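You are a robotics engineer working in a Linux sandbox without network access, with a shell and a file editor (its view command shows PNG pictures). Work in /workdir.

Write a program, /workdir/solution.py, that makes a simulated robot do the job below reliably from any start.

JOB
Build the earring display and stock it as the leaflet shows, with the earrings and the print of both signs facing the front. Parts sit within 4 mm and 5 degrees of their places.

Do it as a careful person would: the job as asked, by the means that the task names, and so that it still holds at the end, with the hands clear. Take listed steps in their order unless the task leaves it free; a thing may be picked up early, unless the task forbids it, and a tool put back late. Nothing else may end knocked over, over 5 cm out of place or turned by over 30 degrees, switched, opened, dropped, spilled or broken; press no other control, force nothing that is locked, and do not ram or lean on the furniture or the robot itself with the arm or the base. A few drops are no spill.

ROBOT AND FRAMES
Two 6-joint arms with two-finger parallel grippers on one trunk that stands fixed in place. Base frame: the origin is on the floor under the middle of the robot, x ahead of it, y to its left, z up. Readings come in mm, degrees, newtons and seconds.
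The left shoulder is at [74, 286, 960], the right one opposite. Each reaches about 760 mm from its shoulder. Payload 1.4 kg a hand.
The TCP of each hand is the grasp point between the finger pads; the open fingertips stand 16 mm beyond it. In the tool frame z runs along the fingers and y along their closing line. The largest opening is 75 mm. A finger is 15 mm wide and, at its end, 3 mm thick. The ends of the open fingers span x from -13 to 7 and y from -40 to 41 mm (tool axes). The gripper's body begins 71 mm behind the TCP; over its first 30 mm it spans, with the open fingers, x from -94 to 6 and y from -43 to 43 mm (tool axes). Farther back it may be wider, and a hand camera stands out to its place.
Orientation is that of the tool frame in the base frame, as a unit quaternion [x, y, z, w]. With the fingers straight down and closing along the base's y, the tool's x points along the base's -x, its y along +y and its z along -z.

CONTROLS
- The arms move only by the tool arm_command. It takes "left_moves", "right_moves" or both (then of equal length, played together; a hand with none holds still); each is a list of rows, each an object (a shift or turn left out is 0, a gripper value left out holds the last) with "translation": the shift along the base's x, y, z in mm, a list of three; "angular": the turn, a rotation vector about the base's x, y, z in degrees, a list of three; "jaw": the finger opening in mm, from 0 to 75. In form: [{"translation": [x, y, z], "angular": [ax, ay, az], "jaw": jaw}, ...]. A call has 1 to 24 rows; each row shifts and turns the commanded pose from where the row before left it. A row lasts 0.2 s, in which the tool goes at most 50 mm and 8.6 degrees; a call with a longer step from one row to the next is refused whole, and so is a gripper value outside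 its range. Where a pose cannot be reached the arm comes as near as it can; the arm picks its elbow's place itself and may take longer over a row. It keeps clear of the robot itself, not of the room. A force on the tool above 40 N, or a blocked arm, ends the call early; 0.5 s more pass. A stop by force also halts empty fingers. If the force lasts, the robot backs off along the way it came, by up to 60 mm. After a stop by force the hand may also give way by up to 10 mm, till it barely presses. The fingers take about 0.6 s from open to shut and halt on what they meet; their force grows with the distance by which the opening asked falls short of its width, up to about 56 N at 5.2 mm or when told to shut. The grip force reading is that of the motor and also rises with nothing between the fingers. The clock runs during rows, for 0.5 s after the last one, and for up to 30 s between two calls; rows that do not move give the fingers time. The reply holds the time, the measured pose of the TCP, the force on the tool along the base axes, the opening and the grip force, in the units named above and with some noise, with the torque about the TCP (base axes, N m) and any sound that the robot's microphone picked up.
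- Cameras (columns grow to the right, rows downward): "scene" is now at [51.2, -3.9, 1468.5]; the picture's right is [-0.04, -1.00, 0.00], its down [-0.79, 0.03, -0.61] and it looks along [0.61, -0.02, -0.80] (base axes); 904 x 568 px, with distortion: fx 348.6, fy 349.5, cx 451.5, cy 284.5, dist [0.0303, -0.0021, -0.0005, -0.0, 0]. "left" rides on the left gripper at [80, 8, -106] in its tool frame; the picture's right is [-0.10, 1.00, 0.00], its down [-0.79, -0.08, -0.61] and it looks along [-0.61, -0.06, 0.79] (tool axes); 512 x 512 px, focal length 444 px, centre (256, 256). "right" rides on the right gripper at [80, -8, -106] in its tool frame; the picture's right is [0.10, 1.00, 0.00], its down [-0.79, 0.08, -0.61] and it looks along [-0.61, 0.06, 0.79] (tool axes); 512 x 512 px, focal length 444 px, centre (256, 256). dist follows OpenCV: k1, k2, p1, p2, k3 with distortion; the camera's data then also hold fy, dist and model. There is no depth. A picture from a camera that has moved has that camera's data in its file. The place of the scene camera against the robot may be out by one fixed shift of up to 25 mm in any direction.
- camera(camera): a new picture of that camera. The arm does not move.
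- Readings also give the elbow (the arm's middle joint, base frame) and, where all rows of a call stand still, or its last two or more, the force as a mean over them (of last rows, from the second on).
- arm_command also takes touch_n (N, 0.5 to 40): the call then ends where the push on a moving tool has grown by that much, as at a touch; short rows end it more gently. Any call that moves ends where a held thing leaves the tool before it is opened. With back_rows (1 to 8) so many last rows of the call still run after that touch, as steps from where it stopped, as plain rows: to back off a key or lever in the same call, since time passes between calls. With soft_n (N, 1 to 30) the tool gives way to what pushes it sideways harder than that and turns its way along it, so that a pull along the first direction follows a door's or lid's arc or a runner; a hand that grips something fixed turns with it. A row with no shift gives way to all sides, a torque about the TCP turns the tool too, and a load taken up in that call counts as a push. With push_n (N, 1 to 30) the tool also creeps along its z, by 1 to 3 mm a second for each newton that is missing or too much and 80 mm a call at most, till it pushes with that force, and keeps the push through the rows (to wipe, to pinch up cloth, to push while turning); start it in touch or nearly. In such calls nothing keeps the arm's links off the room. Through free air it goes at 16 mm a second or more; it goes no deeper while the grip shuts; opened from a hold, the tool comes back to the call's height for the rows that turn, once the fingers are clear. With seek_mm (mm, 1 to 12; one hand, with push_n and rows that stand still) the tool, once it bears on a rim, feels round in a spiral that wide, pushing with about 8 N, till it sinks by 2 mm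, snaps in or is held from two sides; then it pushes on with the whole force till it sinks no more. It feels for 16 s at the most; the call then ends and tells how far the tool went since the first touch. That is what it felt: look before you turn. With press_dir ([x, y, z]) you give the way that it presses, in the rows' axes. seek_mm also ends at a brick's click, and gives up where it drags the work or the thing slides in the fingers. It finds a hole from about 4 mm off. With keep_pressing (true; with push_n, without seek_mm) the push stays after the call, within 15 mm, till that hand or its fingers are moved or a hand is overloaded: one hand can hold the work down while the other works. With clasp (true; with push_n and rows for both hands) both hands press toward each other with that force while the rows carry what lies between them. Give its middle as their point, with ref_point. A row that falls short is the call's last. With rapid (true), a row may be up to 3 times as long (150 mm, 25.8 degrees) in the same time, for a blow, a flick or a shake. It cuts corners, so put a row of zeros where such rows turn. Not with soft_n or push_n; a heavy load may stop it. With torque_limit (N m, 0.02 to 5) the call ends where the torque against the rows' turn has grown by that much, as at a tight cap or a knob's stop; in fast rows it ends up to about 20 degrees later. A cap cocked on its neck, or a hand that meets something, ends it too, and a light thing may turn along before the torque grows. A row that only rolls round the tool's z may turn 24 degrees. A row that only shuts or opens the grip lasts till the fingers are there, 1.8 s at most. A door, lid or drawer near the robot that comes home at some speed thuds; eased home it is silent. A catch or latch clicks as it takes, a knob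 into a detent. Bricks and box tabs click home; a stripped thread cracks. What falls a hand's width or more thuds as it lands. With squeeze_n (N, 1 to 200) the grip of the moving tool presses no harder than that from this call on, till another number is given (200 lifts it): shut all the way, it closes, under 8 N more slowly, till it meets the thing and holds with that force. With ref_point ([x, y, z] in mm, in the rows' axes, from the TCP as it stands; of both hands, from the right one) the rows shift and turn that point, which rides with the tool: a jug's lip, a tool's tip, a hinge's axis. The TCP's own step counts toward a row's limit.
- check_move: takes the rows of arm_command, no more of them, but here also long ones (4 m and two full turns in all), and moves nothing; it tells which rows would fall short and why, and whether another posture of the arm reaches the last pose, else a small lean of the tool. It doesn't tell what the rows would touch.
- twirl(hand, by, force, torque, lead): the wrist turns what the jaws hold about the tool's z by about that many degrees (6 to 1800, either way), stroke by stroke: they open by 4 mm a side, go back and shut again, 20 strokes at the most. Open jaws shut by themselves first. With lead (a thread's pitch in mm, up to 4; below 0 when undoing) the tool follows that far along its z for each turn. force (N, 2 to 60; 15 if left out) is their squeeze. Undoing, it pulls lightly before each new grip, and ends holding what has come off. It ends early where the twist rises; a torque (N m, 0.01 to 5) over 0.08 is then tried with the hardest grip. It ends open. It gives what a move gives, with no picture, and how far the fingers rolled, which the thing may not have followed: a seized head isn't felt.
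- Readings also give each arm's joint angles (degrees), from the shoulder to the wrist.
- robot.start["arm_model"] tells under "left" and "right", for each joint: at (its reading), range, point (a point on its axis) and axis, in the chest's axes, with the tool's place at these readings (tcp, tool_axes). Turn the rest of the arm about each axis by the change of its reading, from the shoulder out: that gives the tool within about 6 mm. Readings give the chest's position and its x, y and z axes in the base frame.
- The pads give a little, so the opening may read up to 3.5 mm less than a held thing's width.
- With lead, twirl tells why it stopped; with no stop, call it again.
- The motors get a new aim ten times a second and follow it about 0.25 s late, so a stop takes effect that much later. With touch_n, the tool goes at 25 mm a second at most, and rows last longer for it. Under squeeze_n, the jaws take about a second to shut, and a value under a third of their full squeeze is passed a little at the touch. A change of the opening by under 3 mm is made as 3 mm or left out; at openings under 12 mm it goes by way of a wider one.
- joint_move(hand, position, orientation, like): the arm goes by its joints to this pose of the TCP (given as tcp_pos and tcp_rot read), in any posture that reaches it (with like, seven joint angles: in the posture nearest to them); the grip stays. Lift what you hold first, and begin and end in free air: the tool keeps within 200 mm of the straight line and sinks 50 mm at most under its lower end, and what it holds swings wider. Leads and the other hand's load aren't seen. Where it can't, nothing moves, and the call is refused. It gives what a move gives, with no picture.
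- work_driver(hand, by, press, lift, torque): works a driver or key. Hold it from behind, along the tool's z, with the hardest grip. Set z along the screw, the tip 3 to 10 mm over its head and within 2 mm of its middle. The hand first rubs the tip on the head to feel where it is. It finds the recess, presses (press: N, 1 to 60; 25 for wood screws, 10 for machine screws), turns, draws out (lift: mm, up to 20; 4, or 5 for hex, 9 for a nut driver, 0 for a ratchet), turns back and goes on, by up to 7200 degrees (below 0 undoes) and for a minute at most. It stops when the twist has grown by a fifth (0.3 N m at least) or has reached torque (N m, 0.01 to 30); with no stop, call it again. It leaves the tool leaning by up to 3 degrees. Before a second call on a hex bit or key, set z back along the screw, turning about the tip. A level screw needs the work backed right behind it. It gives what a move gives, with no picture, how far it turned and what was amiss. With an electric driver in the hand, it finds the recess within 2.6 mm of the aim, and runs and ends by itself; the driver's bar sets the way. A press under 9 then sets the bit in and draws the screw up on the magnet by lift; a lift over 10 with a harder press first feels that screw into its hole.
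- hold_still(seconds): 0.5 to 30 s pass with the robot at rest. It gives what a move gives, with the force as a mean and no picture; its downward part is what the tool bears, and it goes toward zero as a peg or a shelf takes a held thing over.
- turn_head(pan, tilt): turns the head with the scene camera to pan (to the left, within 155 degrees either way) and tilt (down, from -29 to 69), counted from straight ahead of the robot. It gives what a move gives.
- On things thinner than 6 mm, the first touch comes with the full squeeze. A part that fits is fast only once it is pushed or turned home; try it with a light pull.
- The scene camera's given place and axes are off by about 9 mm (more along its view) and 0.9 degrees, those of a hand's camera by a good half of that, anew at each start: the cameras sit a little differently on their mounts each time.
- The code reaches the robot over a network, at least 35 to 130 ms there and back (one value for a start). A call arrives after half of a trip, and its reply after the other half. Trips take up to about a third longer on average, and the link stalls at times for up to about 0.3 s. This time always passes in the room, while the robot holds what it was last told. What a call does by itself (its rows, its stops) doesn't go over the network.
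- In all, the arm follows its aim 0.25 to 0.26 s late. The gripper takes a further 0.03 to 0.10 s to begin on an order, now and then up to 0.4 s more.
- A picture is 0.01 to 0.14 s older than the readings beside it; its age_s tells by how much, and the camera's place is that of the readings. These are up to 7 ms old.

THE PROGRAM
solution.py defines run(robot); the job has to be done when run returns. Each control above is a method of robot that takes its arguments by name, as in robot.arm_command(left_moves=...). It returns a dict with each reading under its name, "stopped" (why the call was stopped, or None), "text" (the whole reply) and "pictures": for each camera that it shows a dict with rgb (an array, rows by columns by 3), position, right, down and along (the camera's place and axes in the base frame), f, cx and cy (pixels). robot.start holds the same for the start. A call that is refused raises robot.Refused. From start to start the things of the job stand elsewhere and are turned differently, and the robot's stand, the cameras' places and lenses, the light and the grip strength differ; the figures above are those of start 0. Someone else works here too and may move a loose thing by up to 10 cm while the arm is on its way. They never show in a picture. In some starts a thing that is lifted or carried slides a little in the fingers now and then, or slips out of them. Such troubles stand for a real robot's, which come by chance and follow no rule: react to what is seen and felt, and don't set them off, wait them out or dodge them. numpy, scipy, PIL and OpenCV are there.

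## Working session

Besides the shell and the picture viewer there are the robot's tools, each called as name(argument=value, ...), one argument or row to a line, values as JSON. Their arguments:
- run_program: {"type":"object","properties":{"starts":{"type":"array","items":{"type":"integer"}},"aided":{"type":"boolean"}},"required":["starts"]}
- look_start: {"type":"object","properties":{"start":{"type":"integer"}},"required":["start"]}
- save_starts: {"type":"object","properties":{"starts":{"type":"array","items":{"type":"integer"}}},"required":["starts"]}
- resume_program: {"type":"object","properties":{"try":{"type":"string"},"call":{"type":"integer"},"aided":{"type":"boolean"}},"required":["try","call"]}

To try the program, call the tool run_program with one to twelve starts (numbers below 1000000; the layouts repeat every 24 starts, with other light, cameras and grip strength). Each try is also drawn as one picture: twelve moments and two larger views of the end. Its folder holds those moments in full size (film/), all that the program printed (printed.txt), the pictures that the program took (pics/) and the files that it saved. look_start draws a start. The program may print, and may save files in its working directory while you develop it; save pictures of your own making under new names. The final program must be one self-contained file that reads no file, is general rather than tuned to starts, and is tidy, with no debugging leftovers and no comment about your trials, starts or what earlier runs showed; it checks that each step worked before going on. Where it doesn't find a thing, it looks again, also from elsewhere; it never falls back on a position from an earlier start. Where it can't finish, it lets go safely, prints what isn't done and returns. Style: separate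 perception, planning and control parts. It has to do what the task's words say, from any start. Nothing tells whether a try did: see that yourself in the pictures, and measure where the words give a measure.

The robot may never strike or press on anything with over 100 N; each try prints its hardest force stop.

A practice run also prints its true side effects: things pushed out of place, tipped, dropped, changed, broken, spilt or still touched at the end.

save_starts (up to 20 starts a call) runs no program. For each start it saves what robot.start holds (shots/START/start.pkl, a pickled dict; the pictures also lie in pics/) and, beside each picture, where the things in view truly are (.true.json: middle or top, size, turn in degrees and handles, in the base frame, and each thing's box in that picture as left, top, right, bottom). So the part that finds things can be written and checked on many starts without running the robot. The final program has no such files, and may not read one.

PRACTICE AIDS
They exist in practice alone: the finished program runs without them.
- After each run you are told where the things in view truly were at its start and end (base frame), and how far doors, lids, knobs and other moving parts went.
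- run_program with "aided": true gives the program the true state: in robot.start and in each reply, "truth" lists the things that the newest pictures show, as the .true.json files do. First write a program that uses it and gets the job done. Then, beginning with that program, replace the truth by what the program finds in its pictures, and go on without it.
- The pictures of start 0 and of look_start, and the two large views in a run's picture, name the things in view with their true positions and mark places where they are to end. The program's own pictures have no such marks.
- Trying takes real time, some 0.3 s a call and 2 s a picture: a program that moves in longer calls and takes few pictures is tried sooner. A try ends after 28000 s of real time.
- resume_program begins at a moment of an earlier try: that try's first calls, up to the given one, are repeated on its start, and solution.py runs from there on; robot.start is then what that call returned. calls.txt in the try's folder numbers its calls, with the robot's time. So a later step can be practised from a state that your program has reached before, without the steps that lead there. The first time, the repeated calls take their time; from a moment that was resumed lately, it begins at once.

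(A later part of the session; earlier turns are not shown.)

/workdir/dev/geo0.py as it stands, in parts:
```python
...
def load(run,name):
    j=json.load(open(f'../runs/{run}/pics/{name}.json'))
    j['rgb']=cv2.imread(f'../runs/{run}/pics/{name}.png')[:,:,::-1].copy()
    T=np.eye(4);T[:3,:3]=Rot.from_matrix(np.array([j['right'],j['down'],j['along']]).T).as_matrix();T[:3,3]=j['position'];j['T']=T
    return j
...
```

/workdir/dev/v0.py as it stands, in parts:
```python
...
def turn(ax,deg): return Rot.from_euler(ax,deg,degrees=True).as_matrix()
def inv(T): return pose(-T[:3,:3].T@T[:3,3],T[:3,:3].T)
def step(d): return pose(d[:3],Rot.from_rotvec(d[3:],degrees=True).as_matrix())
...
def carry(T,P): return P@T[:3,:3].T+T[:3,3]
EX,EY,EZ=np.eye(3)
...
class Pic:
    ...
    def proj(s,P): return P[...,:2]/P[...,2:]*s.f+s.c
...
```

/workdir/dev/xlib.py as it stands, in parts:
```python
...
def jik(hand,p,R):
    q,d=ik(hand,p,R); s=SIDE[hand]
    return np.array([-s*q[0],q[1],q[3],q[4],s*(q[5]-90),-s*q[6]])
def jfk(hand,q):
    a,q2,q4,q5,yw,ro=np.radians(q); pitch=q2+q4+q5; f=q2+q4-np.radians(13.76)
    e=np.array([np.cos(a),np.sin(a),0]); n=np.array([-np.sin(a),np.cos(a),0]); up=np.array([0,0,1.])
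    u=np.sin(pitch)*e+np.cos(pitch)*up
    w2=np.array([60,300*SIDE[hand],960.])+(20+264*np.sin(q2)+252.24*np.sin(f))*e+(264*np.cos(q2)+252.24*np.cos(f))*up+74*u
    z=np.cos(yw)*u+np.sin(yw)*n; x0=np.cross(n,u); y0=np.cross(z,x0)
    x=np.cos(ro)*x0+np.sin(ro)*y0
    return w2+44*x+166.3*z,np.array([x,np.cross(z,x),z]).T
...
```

```bash
cd /workdir/dev; cat > k2.py <<'E'
from v0 import *
from xlib import jik,jfk
import matplotlib; matplotlib.use('Agg'); import matplotlib.pyplot as plt
E
python3 k2.py 2>&1 | tail -1; cat > k2.py <<'E'
from v0 import *
from xlib import jik,jfk
def jacw(h,q):
    p,R=jfk(h,q); J=[]
    for d in np.eye(6):
        p2,R2=jfk(h,q+d*1e-3); J.append(np.r_[(p2-p)*1e-3,Rot.from_matrix(R2@R.T).as_rotvec()]/np.radians(1e-3))
    return np.array(J).T
O=pickle.load(open('../runs/009_start17/micro.pkl','rb')); h='right'; last=None
for k,(tag,qc,q,r,c) in enumerate(O):
    a=np.array(r['right_joint angles']); qj=np.array([a[0],a[1],a[3],a[4],90-a[5],a[6]]); QC=jik(h,*c)
    tau=-jacw(h,QC).T@np.r_[r[h+'_force'],r[h+'_torque']]
    if tag=='pre' or (tag.startswith('ramp') and k%2): continue
    print(tag.ljust(9),(qj-(QC-qc)).round(1) if tag[:2] in('ra','cr') else '',(QC-qj).round(2),'tau',tau.round(2),'dp',(np.array(r['right_tcp_pos'])-c[0]).round(1))
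E
python3 k2.py | tr -s ' '
```

```text
ModuleNotFoundError: No module named 'matplotlib'
ramp1 [-0.1 -0.7 0.6 -0.1 -0.4 -0.1] [ 0.15 0.74 -0.62 0.13 0.45 0.15] tau [-0.32 -0.82 -1.54 -1.04 0.03 0.21] dp [-0.6 -3.2 2.3]
ramp1 [-0.1 -0.7 0.6 -0.1 -0.1 -0. ] [ 0.25 0.84 -0.72 0.23 0.25 0.15] tau [-0.43 -1.09 -2.64 -2.02 0.08 0.4 ] dp [-0.2 -2.8 2.6]
ramp1 [-0. -0.7 0.6 -0.2 -0.1 -0. ] [ 0.25 0.94 -0.82 0.43 0.35 0.25] tau [ 0.04 -0.38 -0.88 -0.69 0.14 0.15] dp [ 0.3 -3.4 3. ]
ramp1 [ 0.1 -0.7 0.6 -0.1 -0.1 0.1] [ 0.25 1.04 -0.92 0.43 0.45 0.25] tau [ 0.13 -0.45 -1.05 -0.79 0.21 0.15] dp [ 0.3 -3. 3.1]
ramp1 [ 0.2 0.1 -0.5 0.7 -0.1 0.1] [ 0.25 0.34 0.08 -0.27 0.55 0.35] tau [ 0.14 -0.93 -1.55 -0.99 0.24 0.19] dp [ 1.3 -3.6 2.7]
ramp1 [ 0.2 0.1 -0.5 0.7 0.2 0.1] [ 0.35 0.44 -0.02 -0.17 0.35 0.45] tau [ 0.08 -0.01 -0.61 -0.62 0.08 0.11] dp [ 1.6 -3.4 3.1]
ramp1 [ 0.3 0.1 -0.6 0.7 0.2 0.2] [ 0.35 0.54 -0.02 -0.07 0.45 0.45] tau [ 0.25 -0.37 -0.94 -0.74 0.2 0.18] dp [ 1.6 -3.2 3.1]
ramp1 [ 0.5 0.1 -0.6 0.6 0.2 0.4] [ 0.25 0.64 -0.12 0.13 0.55 0.35] tau [ 0.28 0.01 0.32 0.3 0.12 -0.05] dp [ 1.5 -2.9 3.4]
ramp1 [ 0.6 0.5 -0.9 0.9 0.7 0.5] [ 0.25 0.34 0.08 -0.07 0.15 0.35] tau [ 0.02 -0.78 -1.58 -1.12 0.15 0.2 ] dp [ 1.1 -2.4 2.5]
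ramp1 [ 0.7 0.5 -0.9 0.9 0.7 0.6] [ 0.25 0.44 -0.02 0.03 0.25 0.35] tau [ 0.16 -0.15 -0.89 -0.83 0.13 0.14] dp [ 1.3 -2.6 2.7]
ramp-1 [ 0.2 1.3 -0.6 0.4 0.5 0.2] [-0.25 -1.36 0.68 -0.47 -0.55 -0.25] tau [-0.14 0.07 0.75 0.72 -0.11 -0.18] dp [-1.7 3.3 -6.4]
ramp-1 [ 0.2 0.9 -0.4 0.1 0.1 0.1] [-0.35 -1.06 0.58 -0.27 -0.25 -0.25] tau [ 0.08 0.6 1.53 1.17 -0.12 -0.25] dp [-0.8 3.3 -4.6]
ramp-1 [ 0.1 0.9 -0.4 0.1 0.1 -0. ] [-0.35 -1.16 0.68 -0.37 -0.35 -0.25] tau [-0.48 0.39 0.67 0.44 -0.28 -0.1 ] dp [-1.2 3.7 -5.3]
ramp-1 [ 0.1 0.9 -0.4 0.1 0.1 -0. ] [-0.45 -1.26 0.78 -0.47 -0.45 -0.35] tau [-0.26 -0.02 0.25 0.26 -0.11 -0.09] dp [-1.3 4.1 -5.2]
ramp-1 [-0.1 0.9 -0.3 0. 0. -0.2] [-0.35 -1.36 0.78 -0.47 -0.45 -0.25] tau [-0.1 -0.25 0.62 0.76 -0.09 -0.16] dp [-1.1 3.6 -5.8]
ramp-1 [-0.3 0.9 -0.4 0. -0. -0.4] [-0.25 -1.46 0.98 -0.57 -0.55 -0.15] tau [ 0.2 -0.04 0.4 0.44 0. -0.14] dp [-1.3 3.4 -5.7]
ramp-1 [-0.3 0.3 0.3 -0.5 -0.3 -0.4] [-0.35 -0.96 0.38 -0.17 -0.35 -0.25] tau [-0.09 0.01 0.48 0.46 -0.08 -0.09] dp [-1. 3.5 -4.9]
ramp-1 [-0.5 0.1 0.5 -0.8 -0.4 -0.5] [-0.25 -0.86 0.28 0.03 -0.35 -0.25] tau [-0.05 0.5 1.53 1.24 -0.16 -0.21] dp [-1. 3. -5.1]
ramp-1 [-0.5 0.2 0.5 -0.8 -0.4 -0.5] [-0.35 -1.06 0.38 -0.07 -0.45 -0.35] tau [ 0.25 0.43 1.47 1.23 -0.04 -0.26] dp [-1.5 3.9 -5.5]
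ramp-1 [-0.7 0.2 0.5 -0.8 -0.4 -0.7] [-0.25 -1.16 0.48 -0.17 -0.55 -0.25] tau [-0.27 0.09 0.95 0.9 -0.19 -0.21] dp [-1.2 3.6 -5.7]
appr2 [ 0.34 0.65 -0.78 0.51 0.34 0.21] tau [-0.08 -0.76 -1.8 -1.34 0.17 0.28] dp [ 0.6 -3.6 1. ]
appr2 [ 0.39 0.58 0.02 -0.2 0.41 0.11] tau [-0.19 -1.22 -2.65 -1.94 0.21 0.33] dp [ 1.5 -3.8 3.7]
appr2 [ 0.2 0.33 -0.25 0.26 0.34 0.41] tau [ 0.38 -0.38 -1.19 -0.94 0.24 0.15] dp [ 1. -2.1 1.2]
appr2 [ 0.22 0.71 -0.31 -0.01 0.4 0.31] tau [ 0.09 0.25 0.42 0.25 0.04 -0.05] dp [ 0.5 -3.2 3.6]
appr2 [ 0.27 0.52 -0.6 0.4 0.46 0.47] tau [ 0.12 -1.09 -1.75 -1.1 0.25 0.25] dp [ 0.7 -3.6 0.6]
appr2 [ 0.1 0.53 -0.52 0.14 0.56 0.31] tau [-0.22 -0.5 -0.99 -0.69 0.04 0.13] dp [-0.4 -3.3 0.7]
appr5 [ 0.21 0.55 -0.94 0.63 0.52 0.26] tau [ 0.28 -0.75 -1.75 -1.31 0.29 0.27] dp [ 0.3 -3.6 -0.3]
appr5 [ 0.21 0.73 -0.49 0.38 0.54 0.29] tau [ 0.27 -0.3 -1.03 -0.83 0.21 0.17] dp [ 1.2 -3.4 2.4]
appr5 [ 0.34 0.79 -0.77 0.52 0.4 0.5 ] tau [-0.25 -0.72 -1.61 -1.18 0.08 0.21] dp [ 1.3 -3.6 2.2]
appr5 [ 0.21 0.41 -0.24 -0.01 0.54 0.5 ] tau [ 0.17 -0.85 -2.1 -1.6 0.28 0.34] dp [ 0.5 -3. 1.6]
appr5 [ 0.27 0.34 -0.25 0.33 0.4 0.32] tau [-0.23 -0.69 -1.98 -1.56 0.09 0.26] dp [ 1.8 -3.1 1.5]
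appr5 [ 0.08 0.69 -0.78 0.62 0.42 0.11] tau [-0.17 -0.68 -1.71 -1.29 0.09 0.29] dp [ 0.2 -1.4 1.2]
appr12 [ 0.3 0.41 -0.33 0.28 0.4 0.28] tau [-0.07 -0.22 -0.32 -0.2 0.05 0.06] dp [ 1.1 -3. 1.2]
appr12 [ 0.22 0.29 -0.12 0.29 0.79 0.27] tau [ 0.36 -0.37 -0.92 -0.69 0.25 0.14] dp [ 2.2 -3.2 1.1]
appr12 [ 0.22 0.28 -0.6 0.47 0.47 0.21] tau [ 0.27 -0.39 -0.71 -0.47 0.16 0.09] dp [ 0.7 -2.4 -0.4]
appr12 [ 0.32 0.57 -0.8 0.66 0.37 0.51] tau [ 0.45 -0.22 -0.98 -0.86 0.27 0.16] dp [ 1.2 -3.8 0.3]
appr12 [ 0.25 0.52 -0.87 0.86 0.55 0.3 ] tau [ 0.2 -0.63 -1.7 -1.33 0.22 0.31] dp [ 1.2 -3.1 -0.5]
appr12 [ 0.25 0.47 -0.81 0.69 0.49 0.19] tau [ 0.52 -0.24 -0.85 -0.7 0.29 0.12] dp [ 0.8 -2.8 -0.7]
dith10_1 [-0.27 -0.49 -0.15 0.21 0.08 -0.14] tau [ 0.03 0.26 1.02 0.85 0. -0.17] dp [-1. 1.1 -4.4]
dith10_1 [-0.09 -0.33 -0.25 0.4 0.15 -0.15] tau [-0.17 -0.22 -0.27 -0.13 -0.04 0.01] dp [ 0.1 0. -3.9]
dith10_1 [-0.26 -0.45 -0.45 0.75 0.06 -0.23] tau [ 0.1 -0.62 -1.31 -0.95 0.1 0.16] dp [-0.3 1.6 -5.2]
dith10_1 [-0.23 -0.63 -0.34 0.87 0.09 -0.02] tau [-0.19 0.61 1.24 0.87 -0.16 -0.13] dp [ 0.5 1.8 -5.6]
dith10_1 [ 0.01 -0.51 -0.08 0.29 0.12 -0.15] tau [ 0.05 0.09 0.79 0.7 -0.01 -0.17] dp [ 0.6 -0.2 -3.6]
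dith10_1 [-0.01 -0.54 0.33 0.61 0.11 -0.08] tau [ 0.44 0.94 2.01 1.45 0. -0.31] dp [ 3. 1.2 -2.7]
dith20_1 [-0. -0.51 -0.14 0.45 0.16 -0.07] tau [-0.17 -0.81 -1.22 -0.73 0.06 0.18] dp [ 0.5 0.3 -4.7]
dith20_1 [-0.09 -0.58 -0.43 0.83 0.2 -0.04] tau [-0.35 -0.88 -1.78 -1.24 -0.03 0.2 ] dp [ 0.5 -0. -6.3]
dith20_1 [-0.21 -0.74 0.17 0.16 0.15 -0.09] tau [-0.52 -0.33 -0.26 -0.08 -0.19 0.06] dp [-0.1 1.1 -5.3]
dith20_1 [-0.06 -0.78 0.17 0.46 0.13 -0.14] tau [-0.17 -0.28 -0.61 -0.42 0.05 0.12] dp [ 1.7 1.4 -4.4]
dith20_1 [-0.2 -0.53 -0.35 0.99 0.17 0.01] tau [ 0.33 0.36 2.06 1.86 0.02 -0.28] dp [ 1. 1.6 -5.7]
dith20_1 [-0.01 -0.85 0.19 0.09 0.02 0.23] tau [ 0.01 -1.12 -1.59 -0.92 0.15 0.19] dp [ 0.2 -0. -5.5]
dith10_2 [ 0.04 -0.72 0.01 0.32 0.17 0.06] tau [-0.1 0.08 -0.17 -0.18 -0.09 0. ] dp [ 1.1 -0.4 -5. ]
dith10_2 [-0.14 -0.49 -0.27 0.54 0.02 -0.09] tau [ 0.03 -0.63 -0.71 -0.31 0.1 0.07] dp [-0.4 1.2 -5.1]
dith10_2 [-0.17 -0.52 -0.06 0.47 0.22 0.03] tau [ 0.4 -0.27 0.29 0.45 0.14 -0.06] dp [ 0.6 0.8 -4.2]
dith10_2 [-0.14 -0.63 0.13 0.79 0.12 -0.18] tau [ 0.31 0.93 1.43 0.86 -0. -0.16] dp [ 2.5 1.7 -4.1]
dith10_2 [-0.06 -0.85 -0.12 0.79 0.06 0.01] tau [ 0.46 0.5 1.84 1.53 0.11 -0.25] dp [ 1.4 1.4 -6.5]
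dith10_2 [-0.16 -0.51 -0.31 0.75 0.14 0.07] tau [-0. 0.65 1.48 1.07 -0.12 -0.16] dp [ 0.7 1. -5.2]
creep [ 0.8 1.3 -0.1 0.1 0.3 0.8] [ 0.2 -0.31 -0.87 0.88 0.7 0.2 ] tau [-0.35 -0.67 -1.2 -0.84 0. 0.19] dp [ 0.9 -3.7 -6.5]
creep [ 0.8 1.3 -0.1 0.1 0.3 0.8] [ 0.2 -0.31 -0.87 0.88 0.7 0.2 ] tau [ 0.35 -0.74 -1.03 -0.58 0.31 0.12] dp [ 1. -3.6 -6.4]
creep [ 0.8 1.3 -0.1 0.1 0.3 0.8] [ 0.2 -0.31 -0.87 0.88 0.7 0.2 ] tau [-0.21 -0.15 -0.84 -0.76 0.03 0.16] dp [ 1. -3.5 -6.4]
creep [ 0.8 1.3 -0.1 0.1 0.3 0.8] [ 0.2 -0.31 -0.87 0.88 0.7 0.2 ] tau [ 0.3 -0.47 -0.66 -0.35 0.26 0.07] dp [ 1. -3.5 -6.3]
creep [ 1.6 1.7 -1.3 1.1 1.5 1.6] [ 0.4 0.29 -0.67 0.88 0.5 0.4 ] tau [ 0.93 -0.65 -1.45 -1.05 0.53 0.14] dp [ 2.7 -3.8 -1.4]
creep [ 1.6 1.7 -1.3 1.1 1.5 1.6] [ 0.4 0.29 -0.67 0.88 0.5 0.4 ] tau [-0.31 -0.23 -1.28 -1.14 0.03 0.23] dp [ 2.8 -3.7 -1.4]
creep [ 1.6 1.7 -1.3 1.1 1.5 1.6] [ 0.4 0.29 -0.67 0.88 0.5 0.4 ] tau [-0.03 -0.6 -1.21 -0.87 0.14 0.18] dp [ 2.8 -3.6 -1.4]
creep [ 1.6 1.7 -1.3 1.1 1.5 1.6] [ 0.4 0.29 -0.67 0.88 0.5 0.4 ] tau [ 0.15 -0.57 -1.42 -1.09 0.24 0.22] dp [ 2.8 -3.5 -1.3]
creep [ 2.7 2.9 -2.5 2.3 2.6 2.6] [ 0.3 0.09 -0.47 0.68 0.4 0.4 ] tau [ 0.06 -0.73 -1.72 -1.31 0.24 0.23] dp [ 2. -2.9 -1.7]
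creep [ 2.7 2.9 -2.5 2.3 2.6 2.6] [ 0.3 0.09 -0.47 0.68 0.4 0.4 ] tau [ 0.48 -0.96 -1.5 -0.94 0.41 0.17] dp [ 2. -2.9 -1.7]
creep [ 2.7 2.9 -2.5 2.3 2.6 2.6] [ 0.3 0.09 -0.47 0.68 0.4 0.4 ] tau [-0.46 -0.25 -1.28 -1.15 -0.02 0.23] dp [ 2.1 -2.8 -1.7]
creep [ 2.7 2.9 -2.5 2.3 2.6 2.6] [ 0.3 0.09 -0.47 0.68 0.4 0.4 ] tau [-0.29 -0.51 -1.47 -1.18 0.1 0.26] dp [ 2.1 -2.7 -1.6]
```

```bash
cd /workdir/dev; cat > fan.py <<'E'
from v0 import *
import sys
yaw,R,off=[float(a) for a in sys.argv[1:4]]
L=pickle.load(open('../runs/007_start17/log.pkl','rb'))
ims=[]
def ring(c):
    n=turn('z',yaw)@EX; u=np.cross(EZ,n); t=np.linspace(0,2*np.pi,60)[:,None]
    return c+off*n+R*(np.cos(t)*u+np.sin(t)*EZ)
P=[r['pictures'] for n,r,c in L if n.startswith('pic')]
pic=Pic([p['left'] for p in P if 'left' in p][0]); C=pic.T@step(np.array([0,0,5,-4.5,-1.5,0]))
im=pic.rgb.copy(); cv2.polylines(im,[pic.proj(carry(inv(C),ring(np.array([537,-666,990.])))).astype(np.int32)],True,(0,255,0),1); ims.append(cv2.resize(im[::-1,::-1],(568,568)))
for s,c in (([p['scene'] for p in P if 'scene' in p][0],[537,-666,990.]),([r['pictures']['scene'] for n,r,c in pickle.load(open('../runs/006_start10/log.pkl','rb')) if n.startswith('pic:scene')][0],[487,-566,990.])):
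    pic=Pic(s); X=carry(inv(pic.T),ring(np.array(c))); uv=cv2.projectPoints(X,np.zeros(3),np.zeros(3),np.array([[s['f'],0,s['cx']],[0,s['fy'],s['cy']],[0,0,1]]),np.array(s['dist'],float))[0]
    im=pic.rgb.copy(); cv2.polylines(im,[uv.astype(np.int32)],True,(0,255,0),1); ims.append(im[:,250:])
cv2.imwrite('/tmp/s.png',np.hstack(ims)[:,:,::-1])
E
python3 fan.py 160 200 0; python3 -c "
import pickle
for t in pickle.load(open('layouts.pkl','rb'))[0]:
    if 'fan' in t['name']: print(t)"
```

```text
{'name': 'floor fan vanes', 'centre': [537.0, -716.0, 990.0], 'moves': 'turns', 'axis': [0.34, -0.94, 0.0], 'pivot': [546.0, -741.0, 990.0], 'now': 0.0, 'shut_open': [0.0, 180.0]}
```

View /tmp/s.png

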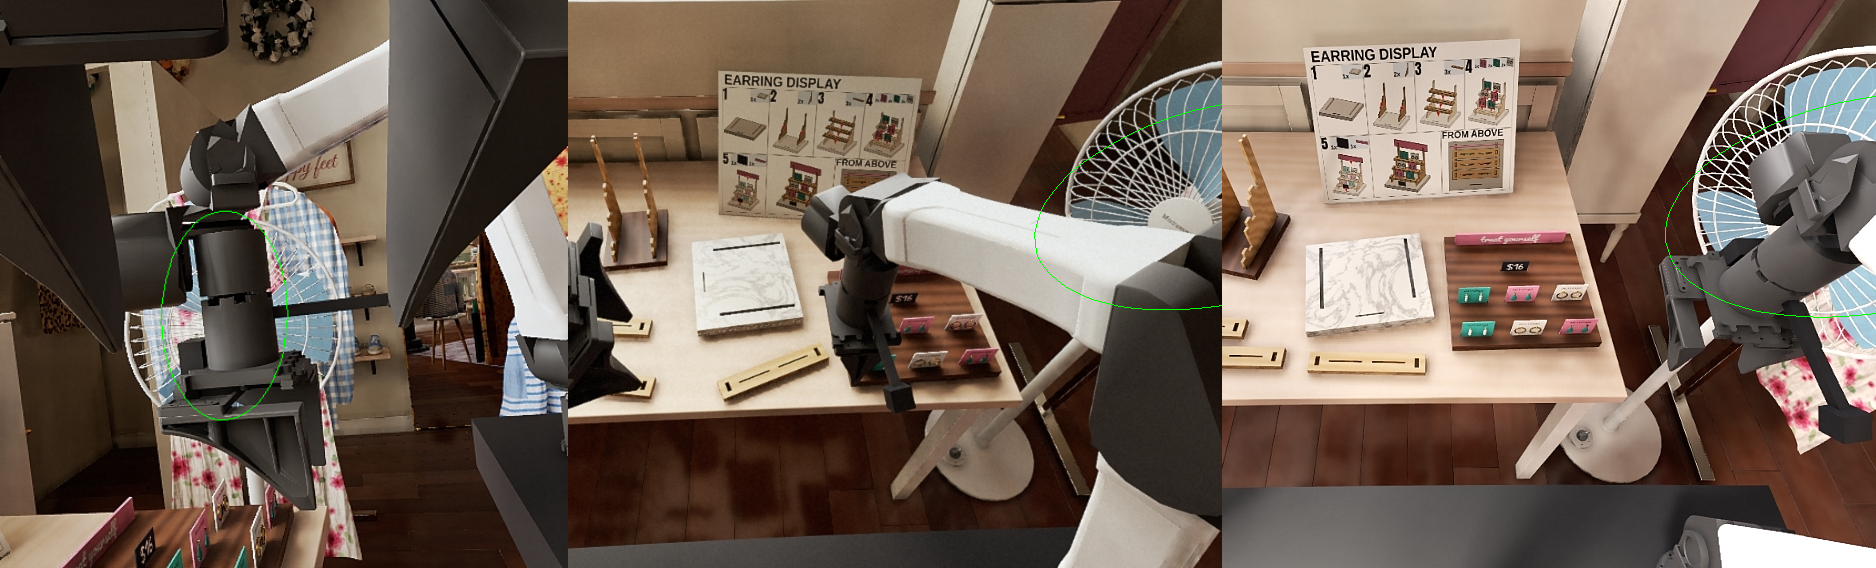

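```bash
mkdir -p /workdir/dev/src; cd /workdir/dev/src
cat > a_geometry.py <<'E'
"""Builds the earring display and stocks it as the leaflet shows.

Lengths are in mm and angles in degrees.  A pose is a 4 x 4 matrix; a small change of a pose
is six numbers (shift, rotation vector) in the pose's own axes.
"""
import itertools

import cv2
import numpy as np
from scipy.spatial.transform import Rotation

X, Y, Z = np.eye(3)
RAD = np.pi / 180
RANDOM = np.random.default_rng(0)


class Setback(Exception):
    """A step did not work out; it may be tried again."""


# ======================================================================================
# Geometry
# ======================================================================================

def pose(place=(0, 0, 0), axes=None):
    T = np.eye(4)
    T[:3, 3] = place
    if axes is not None:
        T[:3, :3] = axes
    return T


def shift(x=0, y=0, z=0):
    return pose((x, y, z))


def turn(axis, angle):
    return nudge(np.r_[0, 0, 0, np.multiply(axis, angle)])


def nudge(change):
    return pose(change[:3], Rotation.from_rotvec(change[3:], degrees=True).as_matrix())


def turn_about(point, axis, angle):
    return pose(point) @ turn(axis, angle) @ pose(-np.asarray(point))


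def inverse(T):
    return np.linalg.inv(T)


def gap(A, B):
    """The change that takes pose A to pose B."""
    D = inverse(A) @ B
    return np.r_[D[:3, 3], Rotation.from_matrix(D[:3, :3]).as_rotvec(degrees=True)]


def between(A, B, steps):
    """Poses on the straight way from A to B, without A itself."""
    return np.array([A @ nudge(gap(A, B) * k / steps) for k in range(1, steps + 1)])


def carry(T, points):
    """Points taken through a pose, or through each of many poses."""
    if T.ndim == 2:
        return points @ T[:3, :3].T + T[:3, 3]
    return points @ np.swapaxes(T[..., :3, :3], -1, -2) + T[..., None, :3, 3]


def transfer(T):
    """Turns a small change of some pose P into the same change, told in the pose P @ T."""
    M = np.zeros((6, 6))
    M[:3, :3] = M[3:, 3:] = T[:3, :3].T
    M[:3, 3:] = T[:3, :3].T @ np.cross(np.eye(3), T[:3, 3]).T * RAD
    return M


def flat(x, y, yaw, z=0):
    return shift(x, y, z) @ turn(Z, yaw)


def yaw_of(T):
    return np.degrees(np.arctan2(T[1, 0], T[0, 0]))


def wrap(angle, period=360):
    return (angle + period / 2) % period - period / 2


def length(vectors):
    return np.linalg.norm(vectors, axis=-1)


def corners(*spans):
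    return np.array(list(itertools.product(*spans)), float)


def dots(a, b, pitch):
    return np.linspace(a, b, int(np.ceil(length(np.subtract(b, a)) / pitch)) + 1)
E
cat > b_models.py <<'E'
# ======================================================================================
# Model of the robot
# ======================================================================================
# Joints: heading, shoulder, elbow, wrist pitch, wrist yaw, roll.

HANDS = ('left', 'right')
SIGN = {'left': 1, 'right': -1}
OTHER = {'left': 'right', 'right': 'left'}
ROOT = {hand: np.array([60., 300 * SIGN[hand], 960]) for hand in HANDS}
SHOULDER_OUT, UPPER_ARM, FOREARM, WRIST, ELBOW_SET = 20., 264., 252.24, 74., 13.76
HUB = np.array([-44., 0, -166.3])
JOINT_LOW = np.array([-110, -80, 24, -87, -87, -117.])
JOINT_HIGH = np.array([110, 115, 168, 87, 87, 117.])
MOUNT = {'left': nudge([79.6, 7.7, -106.2, -28.43, -31.34, 91.76]),
         'right': nudge([79.6, -7.7, -106.2, -30.57, -27.72, 81.08])}
FOCAL, PIXELS = 444.4, 512
TIP = 15.
WIDE_OPEN = 75.


def arm_links(hand, q):
    """Tool pose, and the shoulder, elbow, wrist and wrist motor, for one or many postures."""
    heading, shoulder, elbow, pitch, yaw, roll = np.moveaxis(np.radians(q), -1, 0)[..., None]
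    out = np.cos(heading) * X + np.sin(heading) * Y
    side = np.cos(heading) * Y - np.sin(heading) * X

    def lean(angle):
        return np.sin(angle) * out + np.cos(angle) * Z

    at_shoulder = ROOT[hand] + SHOULDER_OUT * out
    at_elbow = at_shoulder + UPPER_ARM * lean(shoulder)
    at_wrist = at_elbow + FOREARM * lean(shoulder + elbow - ELBOW_SET * RAD)
    link, inward = lean(shoulder + elbow + pitch), lean(shoulder + elbow + pitch + np.pi / 2)
    hub = at_wrist + WRIST * link
    z = np.cos(yaw) * link + np.sin(yaw) * side
    across = np.cos(yaw) * side - np.sin(yaw) * link
    x = np.cos(roll) * inward + np.sin(roll) * across
    y = np.cos(roll) * across - np.sin(roll) * inward
    T = np.zeros(x.shape[:-1] + (4, 4))
    T[..., :3, :] = np.stack([x, y, z, hub - HUB[0] * x - HUB[2] * z], -1)
    T[..., 3, 3] = 1
    return T, at_shoulder, at_elbow, at_wrist, hub - 68 * inward


def tool_pose(hand, q):
    return arm_links(hand, q)[0]


def joints_for(hand, T):
    """The posture for one or many tool poses; the elbow goes below its range if out of reach."""
    x, z = T[..., :3, 0], T[..., :3, 2]
    hub = T[..., :3, 3] + T[..., :3, :3] @ HUB - ROOT[hand]
    heading = np.arctan2(hub[..., 1], hub[..., 0])[..., None]
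    out = np.cos(heading) * X + np.sin(heading) * Y
    side = np.cos(heading) * Y - np.sin(heading) * X
    pitch = np.arctan2((z * out).sum(-1), z[..., 2]) % (2 * np.pi)
    yaw = np.arcsin(np.clip((z * side).sum(-1), -1, 1))
    r = (hub * out).sum(-1) - WRIST * np.sin(pitch) - SHOULDER_OUT
    h = hub[..., 2] - WRIST * np.cos(pitch)
    cosine = (r * r + h * h - UPPER_ARM ** 2 - FOREARM ** 2) / (2 * UPPER_ARM * FOREARM)
    bend = np.arccos(np.clip(cosine, -1, 1)) - np.maximum(cosine - 1, 0)
    shoulder = np.arctan2(r, h) - np.arctan2(FOREARM * np.sin(bend), UPPER_ARM + FOREARM * np.cos(bend))
    elbow = bend + ELBOW_SET * RAD
    inward = np.cos(pitch)[..., None] * out - np.sin(pitch)[..., None] * Z
    roll = np.arctan2((x * np.cross(z, inward)).sum(-1), (x * inward).sum(-1))
    return np.degrees(np.stack([heading[..., 0], shoulder, elbow, pitch - shoulder - elbow, yaw, roll], -1))


def joint_slack(q):
    return np.minimum(q - JOINT_LOW, JOINT_HIGH - q).min(-1)


def jacobian(hand, q):
    """Change of the tool pose for one degree of each joint."""
    T = tool_pose(hand, np.vstack([q, q + 1e-3 * np.eye(6)]))
    D = inverse(T[0]) @ T[1:]
    return np.vstack([D[:, :3, 3].T, np.array([D[:, 2, 1], D[:, 0, 2], D[:, 1, 0]]) / RAD]) * 1e3


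def sag(hand, q):
    """How far the links give under their own weight, which the motors do not read."""
    T, _, elbow, wrist, _ = arm_links(hand, q)
    out = np.stack([np.cos(q[..., 0] * RAD), np.sin(q[..., 0] * RAD)], -1)
    palm = T[..., :3, 3] + T[..., :3, :3] @ [-28, 0, -119]
    r = [((p - ROOT[hand])[..., :2] * out).sum(-1) for p in (elbow, wrist, palm)]
    give = np.zeros(q.shape)
    give[..., 1] = 6e-4 * (1.2 * r[0] + .9 * r[1] + r[2])
    give[..., 3] = 4e-3 * (r[2] - r[1])
    return give


# A finger in tool axes, y counted outward from its pad: rows of (z, x from, x to, thickness).
FINGER = np.array([[15, -5.5, 6.5, 2.7], [-13, -31, 6.5, 7.5], [-52, -91, 6.5, 24], [-68, -93, 7, 28]])
PALM = corners((-84, -4), (-43, 43), (-90, -66))


def finger_points():
    points = []
    for a, b in zip(FINGER, FINGER[1:]):
        for z, x0, x1, thick in dots(a, b, 6 if a[0] > 0 else 13)[int(a[0] < 0):]:
            points += [(x0, 0, z), (x1, 0, z), *dots((x0, thick, z), (x1, thick, z), 11)]
    return np.array(points)


FINGER_POINTS = finger_points()
HAND_BALLS = np.array([*[(x, y, -78, 14) for x in (-73, -54, -35, -15) for y in (-32, -11, 11, 32)],
                       *[(-44, 0, z, 31) for z in range(-105, -200, -18)], (-83, 0, -100, 19),
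                       *[(x, 0, -128, 9) for x in range(-5, 80, 12)], (88, 0, -117, 25)], float)


def finger_pair(points, opening):
    outward = points + (0, opening / 2, 0)
    return [outward, outward * (1, -1, 1)]


def arm_balls(hand, q):
    """Centres and radii of balls that cover the links behind the hand."""
    _, shoulder, elbow, wrist, motor = arm_links(hand, q)
    centres = [motor, *np.linspace(wrist, elbow, 7), *np.linspace(elbow, shoulder, 5)[1:]]
    return np.stack(centres, -2), np.array([46, 45, 36, 36, 38, 40, 44, 52, 44, 44, 46, 55.])


def arm_cloud(hand, q, opening):
    """Centres and radii of balls that stand for the whole arm."""
    fingers = np.vstack(finger_pair(FINGER_POINTS, opening))
    links, radii = arm_balls(hand, q)
    on_tool = carry(tool_pose(hand, q), np.vstack([fingers, HAND_BALLS[:, :3]]))
    return np.concatenate([on_tool, links], -2), np.r_[np.zeros(len(fingers)), HAND_BALLS[:, 3], radii]


def hand_hulls(opening):
    """Convex pieces, in tool axes, of the fingers and the palm."""
    rings = [corners((x0, x1), (0, thick), (z,)) for z, x0, x1, thick in FINGER]
    return [PALM] + [hull for a, b in zip(rings, rings[1:]) for hull in finger_pair(np.vstack([a, b]), opening)]


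# ======================================================================================
# Models of the parts
# ======================================================================================
# A part's origin is the middle of its underside; x runs to the viewer's right, y to the back.

class Shape:
    """Boxes for clearance and occlusion, and dots along the edges that a camera can see."""

    def __init__(self, boxes, edges):
        self.low, self.high = np.array(boxes, float).transpose(1, 0, 2)
        self.bounds = np.array([self.low.min(0), self.high.max(0)])
        self.middle, self.size = self.bounds.mean(0), self.bounds[1] - self.bounds[0]
        rows = []
        for number, (a, b, face, other_face, rim) in enumerate(edges):
            if other_face[2] > face[2]:
                face, other_face = other_face, face
            count = max(1, round(length(b - a) / (3 if length(b - a) < 80 else 4.5) - .5))
            rows += [np.r_[point, (b - a) / length(b - a), face, other_face, rim, number]
                     for point in np.linspace(a, b, count + 2)[1:-1]]
        rows = np.reshape(rows, (-1, 14))
        self.points, self.tangent, self.face, self.other_face = np.split(rows[:, :12], 4, axis=1)
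        self.rim, self.edge = rows[:, 12] > 0, rows[:, 13].astype(int)

    def hides(self, eye, points):
        ray = (points - eye)[:, None] + 1e-9
        a, b = (self.low - eye) / ray, (self.high - eye) / ray
        enter, leave = np.minimum(a, b).max(2), np.maximum(a, b).min(2)
        return ((enter < leave) & (enter < 1) & (leave > 0)).any(1)

    def distance(self, points):
        beyond = np.maximum(self.low - points[:, None], points[:, None] - self.high)
        return (length(np.maximum(beyond, 0)) + np.minimum(beyond.max(2), 0)).min(1)


def box_edges(low, high):
    edges, span, axes = [], np.array([low, high], float), np.eye(3)
    for k, a, b in itertools.product(range(3), (0, 1), (0, 1)):
        i, j = (k + 1) % 3, (k + 2) % 3
        ends = span.copy()
        ends[:, i], ends[:, j] = span[a, i], span[b, j]
        edges.append((*ends, axes[i] * (2 * a - 1), axes[j] * (2 * b - 1), False))
    return edges


def rim_edges(middle, width, depth, up=Z):
    edges = []
    for (normal, along, a, b), way in itertools.product(((X, Y, width, depth), (Y, X, depth, width)), (-1, 1)):
        centre = middle + way * normal * a / 2
        edges.append((centre - along * b / 2, centre + along * b / 2, up, -way * normal, True))
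    return edges


def block(width, depth, height, slots=()):
    box = (-width / 2, -depth / 2, 0), (width / 2, depth / 2, height)
    rims = [edge for x, y, w, d in slots for edge in rim_edges(np.array([x, y, height]), w, d)]
    return Shape([box], box_edges(*box) + rims)


SIDE_X, SIDE_Y, PRICE_Y, CARD_X = 85., 17., -80., 37.
STEP_FRONT = (-72, -29.4, 13.1, 53.1)
STEP_TOP = (31.8, 73.8, 115.8)
TENON_Y, TENON_LENGTH, TENON_HEIGHT = (-52, -9.6, 32.8), 14.8, 12.
NOTCH_Y, NOTCH_WIDTH, NOTCH_FLOOR, POST_TOP = 63.3, 6.5, 199.5, 215.


def stepped_side():
    outline, boxes = [(-72, 0)], []
    for front, back, top, middle in zip(STEP_FRONT, STEP_FRONT[1:], STEP_TOP, TENON_Y):
        a, b, tip = middle - TENON_LENGTH / 2, middle + TENON_LENGTH / 2, top + TENON_HEIGHT
        outline += [(front, top), (a, top), (a, tip), (b, tip), (b, top), (back, top)]
        boxes += [((-3, front, 0), (3, 72, top)), ((-3, a, top), (3, b, tip))]
    front, a, b = STEP_FRONT[3], NOTCH_Y - NOTCH_WIDTH / 2, NOTCH_Y + NOTCH_WIDTH / 2
    outline += [(front, POST_TOP), (a, POST_TOP), (a, NOTCH_FLOOR), (b, NOTCH_FLOOR), (b, POST_TOP),
                (72, POST_TOP), (72, 0)]
    boxes += [((-3, front, 0), (3, 72, NOTCH_FLOOR)), ((-3, front, 0), (3, a, POST_TOP)),
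              ((-3, b, 0), (3, 72, POST_TOP))]
    points = np.c_[np.zeros(len(outline)), outline]
    ways = np.roll(points, -1, 0) - points
    normals = np.cross(X, ways / length(ways)[:, None])
    edges = []
    for k, point in enumerate(points):
        edges += [(point + 3 * face, point + ways[k] + 3 * face, normals[k], face, False) for face in (X, -X)]
        if np.cross(ways[k - 1], ways[k])[0] < 0:
            edges.append((point - 3 * X, point + 3 * X, normals[k - 1], normals[k], False))
    return Shape(boxes, edges)


SHAPES = {
    'base': block(230, 200, 20, [(-SIDE_X, SIDE_Y, 7, 146), (SIDE_X, SIDE_Y, 7, 146), (0, PRICE_Y, 52, 3)]),
    'side': stepped_side(),
    'shelf': block(200, 36, 12, [slot for way in (-1, 1)
                                 for slot in ((way * SIDE_X, 0, 7, 17), (way * CARD_X, 0, 57, 3))]),
    'card': block(55, 2, 60),
    'price': block(50, 2, 42),
    'header': block(220, 5, 44),
    'side rest': block(130, 165, 14),
    'card rest': block(260, 250, 18),
}

# How the parts come: name, rest, and place in that rest.
SUPPLY = [('side 1', 'side rest', shift(-40, 0, 4)), ('side 2', 'side rest', shift(40, 0, 4)),
          *[(f'card {3 * row + column + 1}', 'card rest', shift(87 * (column - 1), 70 * row - 105.5, 4))
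            for row in range(2) for column in range(3)],
          ('price', 'card rest', shift(0, 35, 4)), ('header', 'card rest', shift(0, 105.5, 4))]
# The leaflet's cards, left and right, from the bottom shelf up.
STOCK = (('pink', 'teal'), ('white', 'pink'), ('teal', 'white'))
SLOT_DEPTH = {'side': 14., 'price': 12., 'card': 9.}


def kind_of(name):
    return name.rstrip(' 0123456789')
E
cat > /workdir/dev/build.py <<'E'
import sys,glob,os
d=os.path.dirname(os.path.abspath(__file__))
def core(upto='z'): return '\n\n'.join(open(f).read() for f in sorted(glob.glob(d+'/src/*.py')) if os.path.basename(f)[0]<=upto)
if __name__=='__main__':
    s=core(); open(d+'/lib.py','w').write(s)
    if len(sys.argv)>1: open(d+'/../solution.py','w').write('\n\n'.join([s]+[open(d+'/'+f).read() for f in sys.argv[1:] if f!='final']))
E
cd /workdir/dev; python3 build.py; python3 - <<'E'
from lib import *
import xlib,pickle
q=RANDOM.uniform([-60,0,40,0,-60,-100],[60,70,100,60,60,100],(5,6))
for h in HANDS:
    T=tool_pose(h,q); print(np.abs(joints_for(h,T)-q).max(),np.abs(xlib.jfk(h,q[0])[0]-T[0,:3,3]).max(),np.abs(xlib.jfk(h,q[0])[1]-T[0,:3,:3]).max())
print(jacobian('left',q[0]).round(2)[:,0],gap(tool_pose('left',q[0]),tool_pose('left',q[0]+[.01,0,0,0,0,0]))*100, sag('left',q).round(2))
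d=np.array([.01,.02,-.01,.01,-.02,.03]); A=T[0]; print(gap(A,nudge(d)@A),transfer(A)@d)
print(arm_cloud('left',q,20)[0].shape,{k:len(s.points) for k,s in SHAPES.items()})
s=pickle.load(open('../shots/0/start.pkl','rb')); print([j['range'] for j in (s['arm_model']['left']['joints'] if 'joints' in s['arm_model']['left'] else s['arm_model']['left'])])
E
```

```text
9.947598300641403e-14 1.1368683772161603e-13 3.3306690738754696e-16
9.947598300641403e-14 1.1368683772161603e-13 3.3306690738754696e-16
[ 7.34  2.07  3.16 -0.4   0.84  0.37] [ 7.34  2.07  3.16 -0.4   0.84  0.37] [[ 0.    0.46  0.    0.36  0.    0.  ]
 [ 0.    0.69  0.    0.01  0.    0.  ]
 [ 0.    0.39  0.    0.42  0.    0.  ]
 [ 0.    0.59  0.    0.46  0.    0.  ]
 [ 0.    0.51  0.   -0.1   0.    0.  ]]
[ 0.27  0.38 -0.18 -0.03  0.02  0.  ] [ 0.27  0.38 -0.18 -0.03  0.02  0.  ]
(5, 310, 3) {'base': 576, 'side': 458, 'shelf': 344, 'card': 156, 'price': 124, 'header': 252, 'side rest': 272, 'card rest': 472}Traceback (most recent call last):
  File "<stdin>", line 9, in <module>
TypeError: string indices must be integers, not 'str'
```

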